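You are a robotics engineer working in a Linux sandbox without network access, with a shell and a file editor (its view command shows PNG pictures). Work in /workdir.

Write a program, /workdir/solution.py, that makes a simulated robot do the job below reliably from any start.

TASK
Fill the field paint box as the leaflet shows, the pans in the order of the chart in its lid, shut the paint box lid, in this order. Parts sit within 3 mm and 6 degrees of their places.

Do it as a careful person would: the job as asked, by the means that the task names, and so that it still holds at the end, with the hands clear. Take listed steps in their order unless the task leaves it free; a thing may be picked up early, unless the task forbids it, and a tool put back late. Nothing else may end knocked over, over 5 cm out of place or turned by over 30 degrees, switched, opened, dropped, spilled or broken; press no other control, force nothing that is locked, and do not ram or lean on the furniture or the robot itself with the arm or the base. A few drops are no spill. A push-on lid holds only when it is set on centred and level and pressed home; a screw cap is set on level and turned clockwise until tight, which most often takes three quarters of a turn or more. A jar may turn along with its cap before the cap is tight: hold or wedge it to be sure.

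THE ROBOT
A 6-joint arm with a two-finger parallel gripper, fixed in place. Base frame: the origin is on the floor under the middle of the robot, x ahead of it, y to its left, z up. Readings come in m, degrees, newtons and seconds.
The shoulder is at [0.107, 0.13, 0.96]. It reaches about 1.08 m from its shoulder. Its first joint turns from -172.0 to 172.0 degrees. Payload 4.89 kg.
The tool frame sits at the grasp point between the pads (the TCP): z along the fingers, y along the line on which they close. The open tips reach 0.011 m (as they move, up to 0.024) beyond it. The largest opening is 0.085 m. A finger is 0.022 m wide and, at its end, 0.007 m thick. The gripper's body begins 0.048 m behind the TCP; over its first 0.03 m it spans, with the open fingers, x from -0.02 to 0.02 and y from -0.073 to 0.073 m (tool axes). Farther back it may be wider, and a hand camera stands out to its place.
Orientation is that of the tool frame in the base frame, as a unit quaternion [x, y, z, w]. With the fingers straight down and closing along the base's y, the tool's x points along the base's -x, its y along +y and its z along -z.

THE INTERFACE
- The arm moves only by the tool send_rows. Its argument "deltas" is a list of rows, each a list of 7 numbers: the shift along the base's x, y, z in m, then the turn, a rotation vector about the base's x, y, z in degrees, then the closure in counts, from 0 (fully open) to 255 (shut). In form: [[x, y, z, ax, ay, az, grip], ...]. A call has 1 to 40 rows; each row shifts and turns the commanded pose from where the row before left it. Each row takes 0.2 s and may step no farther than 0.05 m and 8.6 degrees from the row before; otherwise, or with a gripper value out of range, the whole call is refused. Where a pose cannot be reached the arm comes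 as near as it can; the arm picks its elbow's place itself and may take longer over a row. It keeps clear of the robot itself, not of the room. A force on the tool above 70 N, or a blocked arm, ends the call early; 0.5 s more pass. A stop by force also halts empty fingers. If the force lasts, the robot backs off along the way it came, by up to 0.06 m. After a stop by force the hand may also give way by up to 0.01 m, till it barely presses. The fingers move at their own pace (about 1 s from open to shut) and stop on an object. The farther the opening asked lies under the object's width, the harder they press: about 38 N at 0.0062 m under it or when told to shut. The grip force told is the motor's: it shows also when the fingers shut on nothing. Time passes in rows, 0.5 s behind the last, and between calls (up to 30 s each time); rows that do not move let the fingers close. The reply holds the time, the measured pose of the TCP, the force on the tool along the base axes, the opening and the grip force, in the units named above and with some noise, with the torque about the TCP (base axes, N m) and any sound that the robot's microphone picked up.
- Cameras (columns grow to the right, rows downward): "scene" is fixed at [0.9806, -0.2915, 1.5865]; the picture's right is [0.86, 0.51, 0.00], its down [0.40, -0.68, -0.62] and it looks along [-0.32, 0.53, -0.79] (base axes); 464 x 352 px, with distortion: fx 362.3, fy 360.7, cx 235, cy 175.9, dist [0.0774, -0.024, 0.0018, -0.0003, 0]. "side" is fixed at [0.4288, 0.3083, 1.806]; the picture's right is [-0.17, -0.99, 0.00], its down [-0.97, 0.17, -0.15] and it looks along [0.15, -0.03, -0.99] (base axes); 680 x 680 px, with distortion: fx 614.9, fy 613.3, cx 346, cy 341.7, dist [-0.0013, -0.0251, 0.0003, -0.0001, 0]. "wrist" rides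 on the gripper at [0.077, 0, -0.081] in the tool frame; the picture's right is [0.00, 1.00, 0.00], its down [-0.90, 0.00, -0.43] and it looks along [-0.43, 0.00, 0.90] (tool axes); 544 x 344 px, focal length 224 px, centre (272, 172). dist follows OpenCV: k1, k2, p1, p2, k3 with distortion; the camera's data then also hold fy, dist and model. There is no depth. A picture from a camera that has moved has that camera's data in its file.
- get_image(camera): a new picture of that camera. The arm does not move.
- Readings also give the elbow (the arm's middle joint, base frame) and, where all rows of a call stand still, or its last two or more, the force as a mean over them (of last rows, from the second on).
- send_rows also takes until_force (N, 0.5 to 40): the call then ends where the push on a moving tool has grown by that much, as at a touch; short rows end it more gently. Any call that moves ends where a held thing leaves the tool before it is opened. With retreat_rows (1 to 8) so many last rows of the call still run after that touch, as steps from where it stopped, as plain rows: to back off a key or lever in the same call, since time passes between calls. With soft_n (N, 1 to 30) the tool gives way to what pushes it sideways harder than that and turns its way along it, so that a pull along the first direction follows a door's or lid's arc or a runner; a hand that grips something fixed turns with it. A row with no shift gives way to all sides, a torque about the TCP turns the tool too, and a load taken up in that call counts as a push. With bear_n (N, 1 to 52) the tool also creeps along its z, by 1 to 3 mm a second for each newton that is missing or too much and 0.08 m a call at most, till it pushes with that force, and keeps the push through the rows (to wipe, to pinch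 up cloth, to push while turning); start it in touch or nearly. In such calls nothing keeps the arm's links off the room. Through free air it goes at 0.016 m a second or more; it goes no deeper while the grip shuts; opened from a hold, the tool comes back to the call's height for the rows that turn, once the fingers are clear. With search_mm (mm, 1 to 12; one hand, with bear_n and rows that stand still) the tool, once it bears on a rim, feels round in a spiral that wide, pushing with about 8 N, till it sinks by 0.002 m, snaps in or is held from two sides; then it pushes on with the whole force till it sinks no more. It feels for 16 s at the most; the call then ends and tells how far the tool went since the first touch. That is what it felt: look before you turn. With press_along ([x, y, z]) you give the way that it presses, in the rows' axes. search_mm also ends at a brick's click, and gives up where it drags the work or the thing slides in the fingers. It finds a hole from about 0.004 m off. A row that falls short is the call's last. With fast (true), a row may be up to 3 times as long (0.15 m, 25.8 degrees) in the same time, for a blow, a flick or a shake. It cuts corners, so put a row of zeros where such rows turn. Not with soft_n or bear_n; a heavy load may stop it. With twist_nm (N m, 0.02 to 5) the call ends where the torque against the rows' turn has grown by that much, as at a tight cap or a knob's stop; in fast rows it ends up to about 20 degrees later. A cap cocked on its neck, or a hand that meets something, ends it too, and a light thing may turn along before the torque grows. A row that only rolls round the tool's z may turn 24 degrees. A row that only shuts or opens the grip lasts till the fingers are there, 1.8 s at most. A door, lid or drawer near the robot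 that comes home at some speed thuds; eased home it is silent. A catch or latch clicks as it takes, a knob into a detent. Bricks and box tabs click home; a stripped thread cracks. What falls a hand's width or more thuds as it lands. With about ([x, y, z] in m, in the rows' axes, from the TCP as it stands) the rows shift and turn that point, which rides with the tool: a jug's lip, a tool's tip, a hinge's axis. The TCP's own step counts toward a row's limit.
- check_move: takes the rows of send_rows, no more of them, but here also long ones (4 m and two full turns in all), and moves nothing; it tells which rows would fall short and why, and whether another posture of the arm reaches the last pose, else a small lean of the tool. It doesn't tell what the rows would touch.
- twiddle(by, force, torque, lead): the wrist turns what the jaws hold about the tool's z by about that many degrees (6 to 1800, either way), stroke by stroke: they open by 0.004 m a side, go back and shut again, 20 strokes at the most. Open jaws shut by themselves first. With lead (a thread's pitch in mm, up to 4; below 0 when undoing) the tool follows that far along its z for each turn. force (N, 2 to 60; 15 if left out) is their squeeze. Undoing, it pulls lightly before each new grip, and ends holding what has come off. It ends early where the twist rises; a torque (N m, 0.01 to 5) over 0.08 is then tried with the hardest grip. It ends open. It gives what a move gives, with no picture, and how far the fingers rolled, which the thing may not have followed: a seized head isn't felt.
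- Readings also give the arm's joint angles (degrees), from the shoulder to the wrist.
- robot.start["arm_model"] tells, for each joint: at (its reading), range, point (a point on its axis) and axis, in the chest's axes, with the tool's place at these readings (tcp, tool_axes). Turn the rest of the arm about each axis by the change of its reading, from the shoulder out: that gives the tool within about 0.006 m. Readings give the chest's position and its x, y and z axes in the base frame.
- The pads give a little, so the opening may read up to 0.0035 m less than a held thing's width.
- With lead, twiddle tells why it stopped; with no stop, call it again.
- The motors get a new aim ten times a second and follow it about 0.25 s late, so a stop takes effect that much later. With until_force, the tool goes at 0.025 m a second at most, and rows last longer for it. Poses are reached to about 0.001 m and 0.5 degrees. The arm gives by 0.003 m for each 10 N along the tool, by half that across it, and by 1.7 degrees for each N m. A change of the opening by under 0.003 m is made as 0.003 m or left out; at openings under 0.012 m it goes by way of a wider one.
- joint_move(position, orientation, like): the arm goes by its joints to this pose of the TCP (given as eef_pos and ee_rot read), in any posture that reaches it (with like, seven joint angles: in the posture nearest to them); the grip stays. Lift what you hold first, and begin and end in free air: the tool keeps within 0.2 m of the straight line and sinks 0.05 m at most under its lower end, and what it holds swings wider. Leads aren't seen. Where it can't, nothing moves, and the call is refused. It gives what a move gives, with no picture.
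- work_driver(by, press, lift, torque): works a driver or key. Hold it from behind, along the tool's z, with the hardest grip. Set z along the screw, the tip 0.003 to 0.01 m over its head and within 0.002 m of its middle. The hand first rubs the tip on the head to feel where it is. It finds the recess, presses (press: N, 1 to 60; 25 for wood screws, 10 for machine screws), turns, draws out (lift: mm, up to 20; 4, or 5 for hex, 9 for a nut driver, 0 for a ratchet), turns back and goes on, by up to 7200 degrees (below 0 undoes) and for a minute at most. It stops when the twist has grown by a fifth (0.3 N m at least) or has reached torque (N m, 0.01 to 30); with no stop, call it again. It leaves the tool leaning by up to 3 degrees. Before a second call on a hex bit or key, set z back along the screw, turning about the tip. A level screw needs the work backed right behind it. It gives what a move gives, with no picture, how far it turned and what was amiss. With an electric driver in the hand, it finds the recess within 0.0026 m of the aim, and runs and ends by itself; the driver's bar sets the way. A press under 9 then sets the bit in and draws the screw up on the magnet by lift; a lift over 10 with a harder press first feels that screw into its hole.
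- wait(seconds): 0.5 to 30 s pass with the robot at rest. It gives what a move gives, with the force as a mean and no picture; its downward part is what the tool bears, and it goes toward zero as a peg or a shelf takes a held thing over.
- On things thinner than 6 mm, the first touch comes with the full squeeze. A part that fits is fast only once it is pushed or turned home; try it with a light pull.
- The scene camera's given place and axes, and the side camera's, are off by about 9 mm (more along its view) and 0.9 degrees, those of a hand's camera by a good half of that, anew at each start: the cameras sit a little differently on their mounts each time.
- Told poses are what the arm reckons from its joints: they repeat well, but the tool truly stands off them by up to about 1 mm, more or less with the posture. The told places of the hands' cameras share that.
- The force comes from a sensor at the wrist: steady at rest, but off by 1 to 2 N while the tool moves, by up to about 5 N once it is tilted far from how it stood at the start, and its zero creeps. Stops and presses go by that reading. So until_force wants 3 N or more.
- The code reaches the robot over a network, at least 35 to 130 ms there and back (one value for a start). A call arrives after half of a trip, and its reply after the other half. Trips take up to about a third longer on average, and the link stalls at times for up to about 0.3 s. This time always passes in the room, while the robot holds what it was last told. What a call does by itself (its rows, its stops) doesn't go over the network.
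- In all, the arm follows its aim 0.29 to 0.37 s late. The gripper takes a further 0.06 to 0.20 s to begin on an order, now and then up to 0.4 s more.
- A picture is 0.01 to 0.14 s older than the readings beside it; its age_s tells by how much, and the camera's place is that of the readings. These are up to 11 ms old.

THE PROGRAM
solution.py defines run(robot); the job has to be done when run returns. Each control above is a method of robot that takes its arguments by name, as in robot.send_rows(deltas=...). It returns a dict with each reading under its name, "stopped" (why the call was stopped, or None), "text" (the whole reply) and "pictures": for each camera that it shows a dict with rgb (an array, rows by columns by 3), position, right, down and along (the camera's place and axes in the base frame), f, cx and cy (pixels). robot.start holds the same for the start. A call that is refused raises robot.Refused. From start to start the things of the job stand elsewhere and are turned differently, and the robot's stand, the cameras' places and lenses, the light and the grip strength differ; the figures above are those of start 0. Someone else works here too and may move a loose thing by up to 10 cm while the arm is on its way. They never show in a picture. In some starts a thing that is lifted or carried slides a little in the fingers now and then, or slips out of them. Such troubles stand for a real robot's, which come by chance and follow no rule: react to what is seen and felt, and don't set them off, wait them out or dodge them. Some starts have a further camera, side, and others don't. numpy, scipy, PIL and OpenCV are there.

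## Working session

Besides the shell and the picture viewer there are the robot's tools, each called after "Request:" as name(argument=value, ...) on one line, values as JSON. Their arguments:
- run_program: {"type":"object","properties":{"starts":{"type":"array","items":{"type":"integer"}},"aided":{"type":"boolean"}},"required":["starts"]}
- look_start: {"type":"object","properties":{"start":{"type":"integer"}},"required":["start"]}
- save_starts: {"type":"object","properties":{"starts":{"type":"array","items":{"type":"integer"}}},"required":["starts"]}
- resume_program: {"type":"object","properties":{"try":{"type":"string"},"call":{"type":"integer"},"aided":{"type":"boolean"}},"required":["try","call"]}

Start 0 reads:
time: 0.0
eef_pos: [0.5472, -0.0323, 1.117]
ee_rot: [0.001, 1.0, 0.0, 0.001]
contact_force: [0.0, 0.0, 0.0]
ft_torque: [0.0, 0.0, 0.0]
finger_gap: 0.0851
finger_force: 0.0
joint angles: [-19.7, -3.0, 0.0, 96.8, 93.9, 89.9, -19.7]
elbow: [0.0409, 0.014, 1.3839]
chest position: [-0.0, 0.0002, 0.9601]
chest axes: [[1.0, 0.0, 0.0], [0.0, 1.0, 0.0], [0.0, 0.0, 1.0]]
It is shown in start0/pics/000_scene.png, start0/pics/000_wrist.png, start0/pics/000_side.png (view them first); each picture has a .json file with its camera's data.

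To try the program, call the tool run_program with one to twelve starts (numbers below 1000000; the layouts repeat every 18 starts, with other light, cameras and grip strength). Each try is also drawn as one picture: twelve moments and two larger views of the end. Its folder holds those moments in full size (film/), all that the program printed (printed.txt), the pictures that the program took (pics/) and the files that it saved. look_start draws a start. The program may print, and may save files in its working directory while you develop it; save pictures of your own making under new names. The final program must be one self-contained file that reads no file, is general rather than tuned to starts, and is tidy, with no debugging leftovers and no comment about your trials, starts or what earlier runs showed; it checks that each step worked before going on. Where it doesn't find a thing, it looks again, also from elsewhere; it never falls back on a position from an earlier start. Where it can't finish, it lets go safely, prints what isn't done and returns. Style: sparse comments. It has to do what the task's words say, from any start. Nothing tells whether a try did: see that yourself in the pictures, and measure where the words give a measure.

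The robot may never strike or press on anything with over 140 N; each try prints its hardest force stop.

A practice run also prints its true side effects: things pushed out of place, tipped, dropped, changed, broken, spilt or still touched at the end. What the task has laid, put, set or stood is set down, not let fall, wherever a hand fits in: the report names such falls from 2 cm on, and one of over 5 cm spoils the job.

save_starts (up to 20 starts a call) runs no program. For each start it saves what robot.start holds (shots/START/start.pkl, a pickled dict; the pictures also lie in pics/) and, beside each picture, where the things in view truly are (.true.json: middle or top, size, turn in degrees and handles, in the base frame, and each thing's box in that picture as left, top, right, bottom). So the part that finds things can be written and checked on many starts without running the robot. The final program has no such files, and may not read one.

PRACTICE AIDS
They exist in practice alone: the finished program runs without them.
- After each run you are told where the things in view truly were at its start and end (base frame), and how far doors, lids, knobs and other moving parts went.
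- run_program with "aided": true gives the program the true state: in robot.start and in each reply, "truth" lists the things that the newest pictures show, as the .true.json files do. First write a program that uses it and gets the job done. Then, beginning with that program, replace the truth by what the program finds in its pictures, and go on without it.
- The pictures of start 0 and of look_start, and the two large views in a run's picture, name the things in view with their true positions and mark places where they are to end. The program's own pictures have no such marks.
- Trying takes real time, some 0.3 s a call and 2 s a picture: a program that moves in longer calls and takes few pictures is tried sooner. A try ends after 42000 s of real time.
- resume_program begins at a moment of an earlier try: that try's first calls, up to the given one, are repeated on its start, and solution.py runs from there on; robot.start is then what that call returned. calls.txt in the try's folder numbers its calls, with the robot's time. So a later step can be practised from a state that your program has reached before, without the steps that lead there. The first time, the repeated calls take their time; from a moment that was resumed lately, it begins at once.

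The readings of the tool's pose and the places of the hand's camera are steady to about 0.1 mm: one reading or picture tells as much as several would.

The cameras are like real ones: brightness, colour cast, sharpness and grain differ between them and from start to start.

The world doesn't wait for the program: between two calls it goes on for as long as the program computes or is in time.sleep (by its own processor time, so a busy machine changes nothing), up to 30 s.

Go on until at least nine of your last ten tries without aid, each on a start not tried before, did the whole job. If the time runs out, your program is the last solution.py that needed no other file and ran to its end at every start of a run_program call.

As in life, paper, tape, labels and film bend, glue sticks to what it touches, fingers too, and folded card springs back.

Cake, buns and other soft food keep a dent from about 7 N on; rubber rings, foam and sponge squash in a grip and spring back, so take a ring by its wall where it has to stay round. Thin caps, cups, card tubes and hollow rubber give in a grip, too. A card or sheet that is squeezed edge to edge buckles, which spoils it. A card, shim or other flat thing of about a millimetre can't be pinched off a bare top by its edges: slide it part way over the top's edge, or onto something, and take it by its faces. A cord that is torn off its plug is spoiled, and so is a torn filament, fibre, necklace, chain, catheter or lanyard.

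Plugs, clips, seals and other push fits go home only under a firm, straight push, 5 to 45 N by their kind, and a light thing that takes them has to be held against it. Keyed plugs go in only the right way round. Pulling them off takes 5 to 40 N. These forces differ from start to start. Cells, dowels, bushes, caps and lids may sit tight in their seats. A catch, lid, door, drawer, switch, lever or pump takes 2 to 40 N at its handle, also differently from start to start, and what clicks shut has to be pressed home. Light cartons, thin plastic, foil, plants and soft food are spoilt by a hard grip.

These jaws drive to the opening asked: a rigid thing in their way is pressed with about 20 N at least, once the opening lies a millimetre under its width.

```bash
cd /workdir; ls -laR . | head -50; cat start0/pics/*.json; nproc; python3 -V
```

```text
.:
total 16
drwxr-xr-x  4 agent agent 4096 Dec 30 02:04 .
drwxr-xr-x 22 root  root  4096 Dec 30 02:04 ..
drwxr-xr-x  2 agent agent 4096 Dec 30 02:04 pics
drwxr-xr-x  3 agent agent 4096 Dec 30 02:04 start0

./pics:
total 8
drwxr-xr-x 2 agent agent 4096 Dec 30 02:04 .
drwxr-xr-x 4 agent agent 4096 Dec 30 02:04 ..

./start0:
total 12
drwxr-xr-x 3 agent agent 4096 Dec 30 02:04 .
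drwxr-xr-x 4 agent agent 4096 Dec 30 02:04 ..
drwxr-xr-x 2 agent agent 4096 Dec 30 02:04 pics

./start0/pics:
total 1144
drwxr-xr-x 2 agent agent   4096 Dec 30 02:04 .
drwxr-xr-x 3 agent agent   4096 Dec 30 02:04 ..
-rw-r--r-- 1 agent agent    276 Jan  1  1970 000_scene.json
-rw-r--r-- 1 agent agent 280002 Jan  1  1970 000_scene.png
-rw-r--r-- 1 agent agent    274 Jan  1  1970 000_side.json
-rw-r--r-- 1 agent agent 613883 Jan  1  1970 000_side.png
-rw-r--r-- 1 agent agent    194 Jan  1  1970 000_wrist.json
-rw-r--r-- 1 agent agent 252897 Jan  1  1970 000_wrist.png
{"position": [0.9806, -0.2915, 1.5865], "right": [0.8593, 0.5115, 0.0], "down": [0.4029, -0.6768, -0.6162], "along": [-0.3152, 0.5295, -0.7876], "f": 362.3, "cx": 235.0, "cy": 175.9, "fy": 360.7, "dist": [0.0774, -0.024, 0.0018, -0.0003, 0], "model": "radial", "age_s": 0.118}{"position": [0.4288, 0.3083, 1.806], "right": [-0.172, -0.9851, 0.0], "down": [-0.9738, 0.1701, -0.151], "along": [0.1487, -0.026, -0.9885], "f": 614.9, "cx": 346.0, "cy": 341.7, "fy": 613.3, "dist": [-0.0013, -0.0251, 0.0003, -0.0001, 0], "model": "radial", "age_s": 0.13}{"position": [0.4707, -0.0322, 1.1977], "right": [0.0009, 1.0, 0.0007], "down": [0.902, -0.0012, 0.4317], "along": [0.4317, 0.0003, -0.902], "f": 223.9, "cx": 272.0, "cy": 172.0, "age_s": 0.116}2
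Python 3.13.15
```

View /workdir/start0/pics/000_scene.png

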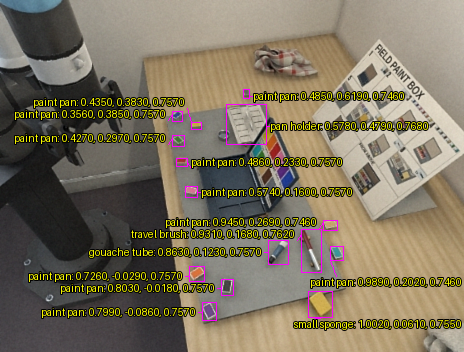

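View /workdir/start0/pics/000_wrist.png

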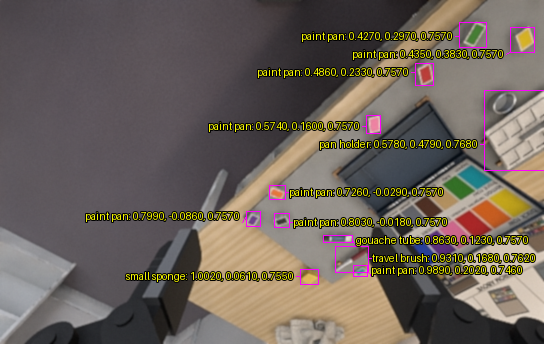

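View /workdir/start0/pics/000_side.png

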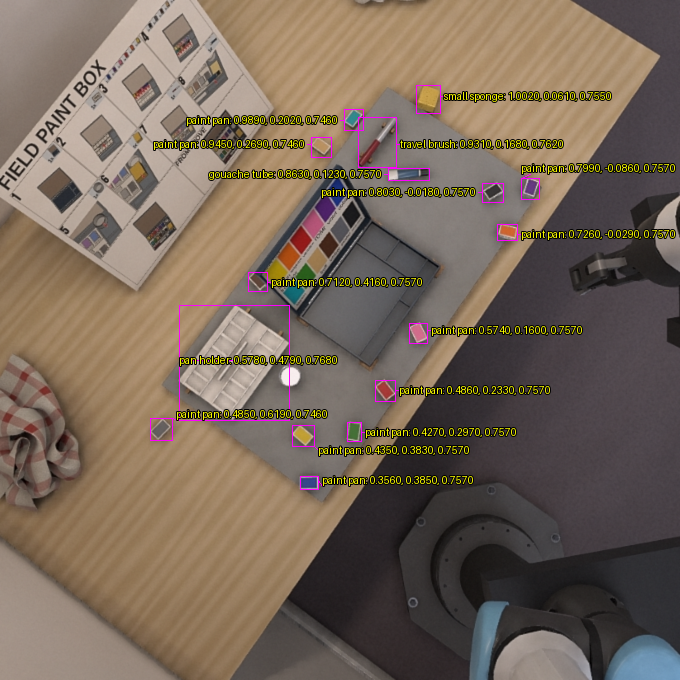

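Request:
save_starts(starts=[0,1,2,3,4,5,6,7,8,9,10,11,12,13,14,15,16,17])

```text
shots/0: start.pkl, pics/000_scene.true.json, pics/000_wrist.true.json, pics/000_side.true.json
shots/1: start.pkl, pics/000_scene.true.json, pics/000_wrist.true.json, pics/000_side.true.json
shots/2: start.pkl, pics/000_scene.true.json, pics/000_wrist.true.json, pics/000_side.true.json
shots/3: start.pkl, pics/000_scene.true.json, pics/000_wrist.true.json, pics/000_side.true.json
shots/4: start.pkl, pics/000_scene.true.json, pics/000_wrist.true.json, pics/000_side.true.json
shots/5: start.pkl, pics/000_scene.true.json, pics/000_wrist.true.json, pics/000_side.true.json
shots/6: start.pkl, pics/000_scene.true.json, pics/000_wrist.true.json, pics/000_side.true.json
shots/7: start.pkl, pics/000_scene.true.json, pics/000_wrist.true.json, pics/000_side.true.json
shots/8: start.pkl, pics/000_scene.true.json, pics/000_wrist.true.json, pics/000_side.true.json
shots/9: start.pkl, pics/000_scene.true.json, pics/000_wrist.true.json, pics/000_side.true.json
shots/10: start.pkl, pics/000_scene.true.json, pics/000_wrist.true.json, pics/000_side.true.json
shots/11: start.pkl, pics/000_scene.true.json, pics/000_wrist.true.json, pics/000_side.true.json
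shots/12: start.pkl, pics/000_scene.true.json, pics/000_wrist.true.json, pics/000_side.true.json
shots/13: start.pkl, pics/000_scene.true.json, pics/000_wrist.true.json, pics/000_side.true.json
shots/14: start.pkl, pics/000_scene.true.json, pics/000_wrist.true.json, pics/000_side.true.json
shots/15: start.pkl, pics/000_scene.true.json, pics/000_wrist.true.json, pics/000_side.true.json
shots/16: start.pkl, pics/000_scene.true.json, pics/000_wrist.true.json, pics/000_side.true.json
shots/17: start.pkl, pics/000_scene.true.json, pics/000_wrist.true.json, pics/000_side.true.json
```

```bash
cd /workdir; ls shots/0 shots/0/pics; cat shots/0/pics/000_side.true.json; echo; python3 -c "
import pickle
s=pickle.load(open('shots/0/start.pkl','rb'))
for k,v in s.items():
    if k=='pictures':
        for c,p in v.items(): print(c,{a:(b if a!='rgb' else b.shape) for a,b in p.items()})
    else: print(k,v)
"
```

```text
shots/0:
pics
start.pkl

shots/0/pics:
000_scene.json
000_scene.png
000_scene.true.json
000_side.json
000_side.png
000_side.true.json
000_wrist.json
000_wrist.png
000_wrist.true.json
{"time_s": 0.0, "things": [{"name": "pan holder", "centre": [0.578, 0.479, 0.768], "size": [0.162, 0.116, 0.018], "yaw": -45.0, "tilt": 0, "foot_top_z": [0.759, 0.777], "box": [179, 305, 289, 420]}, {"name": "paint pan", "centre": [0.435, 0.383, 0.757], "size": [0.02, 0.03, 0.012], "yaw": 130.0, "tilt": 0, "foot_top_z": [0.751, 0.763], "box": [292, 425, 314, 446]}, {"name": "paint pan", "centre": [0.726, -0.029, 0.757], "size": [0.02, 0.03, 0.012], "yaw": -24.0, "tilt": 0, "foot_top_z": [0.751, 0.764], "box": [497, 224, 517, 240]}, {"name": "paint pan", "centre": [0.486, 0.233, 0.757], "size": [0.02, 0.03, 0.012], "yaw": -62.0, "tilt": 0, "foot_top_z": [0.751, 0.763], "box": [375, 380, 395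, 401]}, {"name": "paint pan", "centre": [0.574, 0.16, 0.757], "size": [0.02, 0.03, 0.012], "yaw": -75.0, "tilt": 0, "foot_top_z": [0.751, 0.763], "box": [409, 323, 427, 343]}, {"name": "paint pan", "centre": [0.799, -0.086, 0.757], "size": [0.02, 0.03, 0.012], "yaw": 61.0, "tilt": 0, "foot_top_z": [0.751, 0.763], "box": [521, 178, 539, 199]}, {"name": "paint pan", "centre": [0.356, 0.385, 0.757], "size": [0.02, 0.03, 0.012], "yaw": -9.0, "tilt": 0, "foot_top_z": [0.751, 0.763], "box": [300, 476, 318, 489]}, {"name": "paint pan", "centre": [0.989, 0.202, 0.746], "size": [0.02, 0.03, 0.012], "yaw": -135.0, "tilt": 0, "foot_top_z": [0.74, 0.752], "box": [344, 109, 363, 130]}, {"name": "paint pan", "centre": [0.427, 0.297, 0.757], "size": [0.02, 0.03, 0.012], "yaw": 72.0, "tilt": 0, "foot_top_z": [0.751, 0.763], "box": [347, 422, 361, 441]}, {"name": "paint pan", "centre": [0.945, 0.269, 0.746], "size": [0.02, 0.03, 0.012], "yaw": -46.0, "tilt": 0, "foot_top_z": [0.74, 0.752], "box": [311, 137, 331, 157]}, {"name": "paint pan", "centre": [0.712, 0.416, 0.757], "size": [0.02, 0.03, 0.012], "yaw": -56.0, "tilt": 0, "foot_top_z": [0.751, 0.763], "box": [248, 272, 267, 291]}, {"name": "paint pan", "centre": [0.485, 0.619, 0.746], "size": [0.02, 0.03, 0.012], "yaw": 37.0, "tilt": 0, "foot_top_z": [0.74, 0.752], "box": [150, 418, 172, 440]}, {"name": "paint pan", "centre": [0.803, -0.018, 0.757], "size": [0.02, 0.03, 0.012], "yaw": -157.0, "tilt": 0, "foot_top_z": [0.751, 0.763], "box": [482, 183, 503, 202]}, {"name": "travel brush", "centre": [0.931, 0.168, 0.762], "size": [0.11, 0.011, 0.011], "yaw": -45.0, "tilt": 0, "foot_top_z": [0.756, 0.767], "box": [358, 117, 396, 167]}, {"name": "gouache tube", "centre": [0.863, 0.123, 0.757], "size": [0.071, 0.017, 0.014], "yaw": -96.0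, "tilt": 3, "foot_top_z": [0.748, 0.765], "box": [388, 168, 429, 180]}, {"name": "small sponge", "centre": [1.002, 0.061, 0.755], "size": [0.034, 0.044, 0.017], "yaw": 62.0, "tilt": 14, "foot_top_z": [0.74, 0.769], "box": [416, 85, 440, 113]}]}
stopped None
text time: 0.0
eef_pos: [0.5472, -0.0323, 1.117]
ee_rot: [0.001, 1.0, 0.0, 0.001]
contact_force: [0.0, 0.0, 0.0]
ft_torque: [0.0, 0.0, 0.0]
finger_gap: 0.0851
finger_force: 0.0
joint angles: [-19.7, -3.0, 0.0, 96.8, 93.9, 89.9, -19.7]
elbow: [0.0409, 0.014, 1.3839]
chest position: [-0.0, 0.0002, 0.9601]
chest axes: [[1.0, 0.0, 0.0], [0.0, 1.0, 0.0], [0.0, 0.0, 1.0]]
time 0.0
eef_pos [0.5472, -0.0323, 1.117]
ee_rot [0.001, 1.0, 0.0, 0.001]
contact_force [0.0, 0.0, 0.0]
ft_torque [0.0, 0.0, 0.0]
finger_gap 0.0851
finger_force 0.0
joint angles [-19.7, -3.0, 0.0, 96.8, 93.9, 89.9, -19.7]
elbow [0.0409, 0.014, 1.3839]
chest position [-0.0, 0.0002, 0.9601]
chest axes [[1.0, 0.0, 0.0], [0.0, 1.0, 0.0], [0.0, 0.0, 1.0]]
scene {'position': array([ 0.9806, -0.2915,  1.5865]), 'right': array([0.8593, 0.5115, 0.    ]), 'down': array([ 0.4029, -0.6768, -0.6162]), 'along': array([-0.3152,  0.5295, -0.7876]), 'f': 362.3, 'cx': 235.0, 'cy': 175.9, 'fy': 360.7, 'dist': array([ 0.0774, -0.024 ,  0.0018, -0.0003,  0.    ]), 'model': 'radial', 'age_s': 0.118, 'rgb': (352, 464, 3)}
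wrist {'position': array([ 0.4707, -0.0322,  1.1977]), 'right': array([9.e-04, 1.e+00, 7.e-04]), 'down': array([ 0.902 , -0.0012,  0.4317]), 'along': array([ 4.317e-01,  3.000e-04, -9.020e-01]), 'f': 223.9, 'cx': 272.0, 'cy': 172.0, 'age_s': 0.116, 'rgb': (344, 544, 3)}
side {'position': array([0.4288, 0.3083, 1.806 ]), 'right': array([-0.172 , -0.9851,  0.    ]), 'down': array([-0.9738,  0.1701, -0.151 ]), 'along': array([ 0.1487, -0.026 , -0.9885]), 'f': 614.9, 'cx': 346.0, 'cy': 341.7, 'fy': 613.3, 'dist': array([-0.0013, -0.0251,  0.0003, -0.0001,  0.    ]), 'model': 'radial', 'age_s': 0.13, 'rgb': (680, 680, 3)}
arm_model {'at': [-19.75, -3.01, 0.0, 96.76, 93.86, 89.94, -19.65], 'range': [[-170.0, 170.0], [-95.0, 112.0], [0.0, 0.0], [2.0, 164.0], [-66.0, 273.0], [-170.0, 170.0], [-175.0, 175.0]], 'point': [[0.06, 0.0, 0.0], [0.1066, 0.1299, 0.0], [0.1066, 0.1299, 0.0], [0.0414, 0.0141, 0.4244], [0.4095, -0.118, 0.3988], [0.4524, 0.0015, 0.3988], [0.5468, -0.0322, 0.2989]], 'axis': [[0.0, 0.0, 1.0], [0.3378, 0.9412, 0.0], [0.0, 0.0, 0.0], [0.3378, 0.9412, 0.0], [-0.3378, -0.9412, 0.0], [-0.9412, 0.3378, -0.0018], [0.0021, 0.0003, -1.0]], 'slides': [False, False, False, False, False, False, False], 'tcp': [0.5471, -0.0322, 0.1569], 'tool_axes': [[-1.0, 0.0016, -0.0021], [0.0016, 1.0, 0.0003], [0.0021, 0.0003, -1.0]]}
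```

```bash
cd /workdir; mkdir -p v; python3 -c "
import pickle,cv2,numpy as np
ims=[];sd=[];wr=[]
for i in range(18):
    s=pickle.load(open(f'shots/{i}/start.pkl','rb'))
    P=s['pictures']
    print(i,s['eef_pos'],s['ee_rot'],s['joint angles'],s['chest position'],{c:(p['rgb'].shape,round(p['f']),p.get('dist')is not None) for c,p in P.items()})
    ims.append(cv2.resize(P['scene']['rgb'],(464,352)))
    wr.append(cv2.resize(P['wrist']['rgb'],(544,344)))
    if 'side' in P: sd.append(cv2.resize(P['side']['rgb'],(680,680)))
def sheet(l,n):
    while len(l)%n: l.append(np.zeros_like(l[0]))
    return np.vstack([np.hstack(l[i:i+n]) for i in range(0,len(l),n)])[:,:,::-1]
cv2.imwrite('v/scenes.png',sheet(ims,4))
cv2.imwrite('v/wrists.png',sheet(wr,4))
cv2.imwrite('v/sides1.png',sheet(sd[:9],3))
cv2.imwrite('v/sides2.png',sheet(sd[9:],3))
"
```

```text
0 [0.5472, -0.0323, 1.117] [0.001, 1.0, 0.0, 0.001] [-19.7, -3.0, 0.0, 96.8, 93.9, 89.9, -19.7] [-0.0, 0.0002, 0.9601] {'scene': ((352, 464, 3), 362, True), 'wrist': ((344, 544, 3), 224, False), 'side': ((680, 680, 3), 615, True)}
1 [0.3548, 0.4292, 1.0774] [0.0, 1.0, -0.001, -0.001] [40.6, 2.3, 0.0, 97.2, 99.4, 90.0, 40.6] [-0.0001, 0.0001, 0.9601] {'scene': ((352, 464, 3), 469, True), 'wrist': ((344, 544, 3), 224, False), 'side': ((680, 680, 3), 669, True)}
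2 [0.5252, 0.1961, 1.0674] [0.0, 1.0, 0.0, 0.0] [7.5, 0.3, 0.0, 100.8, 101.1, 90.0, 7.4] [0.0, -0.0, 0.9602] {'scene': ((352, 464, 3), 400, True), 'wrist': ((344, 544, 3), 224, False), 'side': ((680, 680, 3), 540, True)}
3 [0.6141, -0.1925, 1.13] [0.0, 1.0, 0.0, -0.001] [-32.4, 10.8, 0.0, 80.0, 90.7, 90.0, -32.4] [0.0001, 0.0, 0.9599] {'scene': ((352, 464, 3), 323, True), 'wrist': ((344, 544, 3), 224, False), 'side': ((680, 680, 3), 612, True)}
4 [0.5276, -0.2407, 1.0381] [0.0, 1.0, -0.001, 0.0] [-42.0, 4.1, 0.0, 101.3, 105.4, 90.1, -42.0] [-0.0001, -0.0, 0.9598] {'scene': ((352, 464, 3), 469, True), 'wrist': ((344, 544, 3), 224, False), 'side': ((680, 680, 3), 665, True)}
5 [0.1745, 0.4103, 1.042] [-0.003, 1.0, -0.001, 0.002] [56.2, -10.3, 0.0, 114.2, 103.9, 90.2, 55.9] [0.0001, 0.0002, 0.96] {'scene': ((352, 464, 3), 382, True), 'wrist': ((344, 544, 3), 224, False), 'side': ((680, 680, 3), 617, True)}
6 [0.3106, 0.3991, 1.0568] [-0.002, 1.0, 0.0, 0.0] [41.4, -4.1, 0.0, 106.7, 102.5, 90.0, 41.2] [-0.0001, -0.0, 0.9601] {'scene': ((352, 464, 3), 309, True), 'wrist': ((344, 544, 3), 224, False), 'side': ((680, 680, 3), 715, True)}
7 [0.3281, 0.3562, 1.099] [-0.001, 1.0, 0.0, 0.0] [35.5, -8.8, 0.0, 104.5, 95.7, 90.0, 35.4] [-0.0, -0.0, 0.96] {'scene': ((352, 464, 3), 354, True), 'wrist': ((344, 544, 3), 224, False), 'side': ((680, 680, 3), 689, True)}
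8 [0.5184, 0.334, 1.0671] [0.0, 1.0, 0.0, 0.0] [22.4, 8.9, 0.0, 91.5, 100.4, 89.9, 22.4] [0.0, 0.0001, 0.96] {'scene': ((352, 464, 3), 352, True), 'wrist': ((344, 544, 3), 224, False), 'side': ((680, 680, 3), 802, True)}
9 [0.551, -0.1012, 1.0942] [0.0, 1.0, 0.0, 0.0] [-27.1, -0.8, 0.0, 97.9, 97.2, 90.0, -27.1] [0.0002, -0.0001, 0.9601] {'scene': ((352, 464, 3), 359, True), 'wrist': ((344, 544, 3), 224, False), 'side': ((680, 680, 3), 860, True)}
10 [0.2394, 0.3829, 1.1337] [0.0, 1.0, 0.001, 0.001] [46.4, -12.4, 0.0, 102.3, 90.0, 90.0, 46.4] [-0.0001, 0.0, 0.9602] {'scene': ((352, 464, 3), 382, True), 'wrist': ((344, 544, 3), 224, False), 'side': ((680, 680, 3), 693, True)}
11 [0.5186, 0.242, 1.0521] [0.0, 1.0, 0.0, 0.001] [12.8, 2.6, 0.0, 100.8, 103.5, 90.0, 12.9] [-0.0002, -0.0001, 0.9601] {'scene': ((352, 464, 3), 374, True), 'wrist': ((344, 544, 3), 224, False), 'side': ((680, 680, 3), 584, True)}
12 [0.2379, 0.5499, 1.0848] [-0.001, 1.0, 0.0, 0.001] [58.7, 10.0, 0.0, 87.6, 97.7, 90.1, 58.6] [0.0001, 0.0, 0.9601] {'scene': ((352, 464, 3), 378, True), 'wrist': ((344, 544, 3), 224, False), 'side': ((680, 680, 3), 641, True)}
13 [0.544, 0.1152, 1.1322] [0.0, 1.0, 0.001, 0.0] [-2.3, -1.7, 0.0, 93.2, 91.5, 89.9, -2.3] [0.0002, -0.0, 0.9601] {'scene': ((352, 464, 3), 298, True), 'wrist': ((344, 544, 3), 224, False), 'side': ((680, 680, 3), 578, True)}
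14 [0.3588, 0.3296, 1.123] [0.0, 1.0, 0.0, 0.0] [30.3, -9.2, 0.0, 101.3, 92.2, 90.0, 30.3] [0.0, 0.0001, 0.9599] {'scene': ((352, 464, 3), 469, True), 'wrist': ((344, 544, 3), 224, False), 'side': ((680, 680, 3), 918, True)}
15 [0.5107, 0.3309, 1.1192] [0.0, 1.0, 0.0, 0.001] [22.4, 6.9, 0.0, 86.1, 93.1, 90.0, 22.4] [0.0001, 0.0002, 0.9601] {'scene': ((352, 464, 3), 469, True), 'wrist': ((344, 544, 3), 224, False), 'side': ((680, 680, 3), 724, True)}
16 [0.253, 0.5459, 1.0842] [0.0, 1.0, 0.0, 0.0] [57.2, 10.1, 0.0, 87.5, 97.6, 90.0, 57.1] [-0.0, 0.0001, 0.9599] {'scene': ((352, 464, 3), 469, True), 'wrist': ((344, 544, 3), 224, False), 'side': ((680, 680, 3), 749, True)}
17 [0.6094, -0.0336, 1.0899] [0.0, 1.0, 0.0, 0.001] [-17.6, 6.1, 0.0, 91.4, 97.5, 90.0, -17.6] [0.0001, -0.0, 0.9599] {'scene': ((352, 464, 3), 356, True), 'wrist': ((344, 544, 3), 224, False), 'side': ((680, 680, 3), 773, True)}
```

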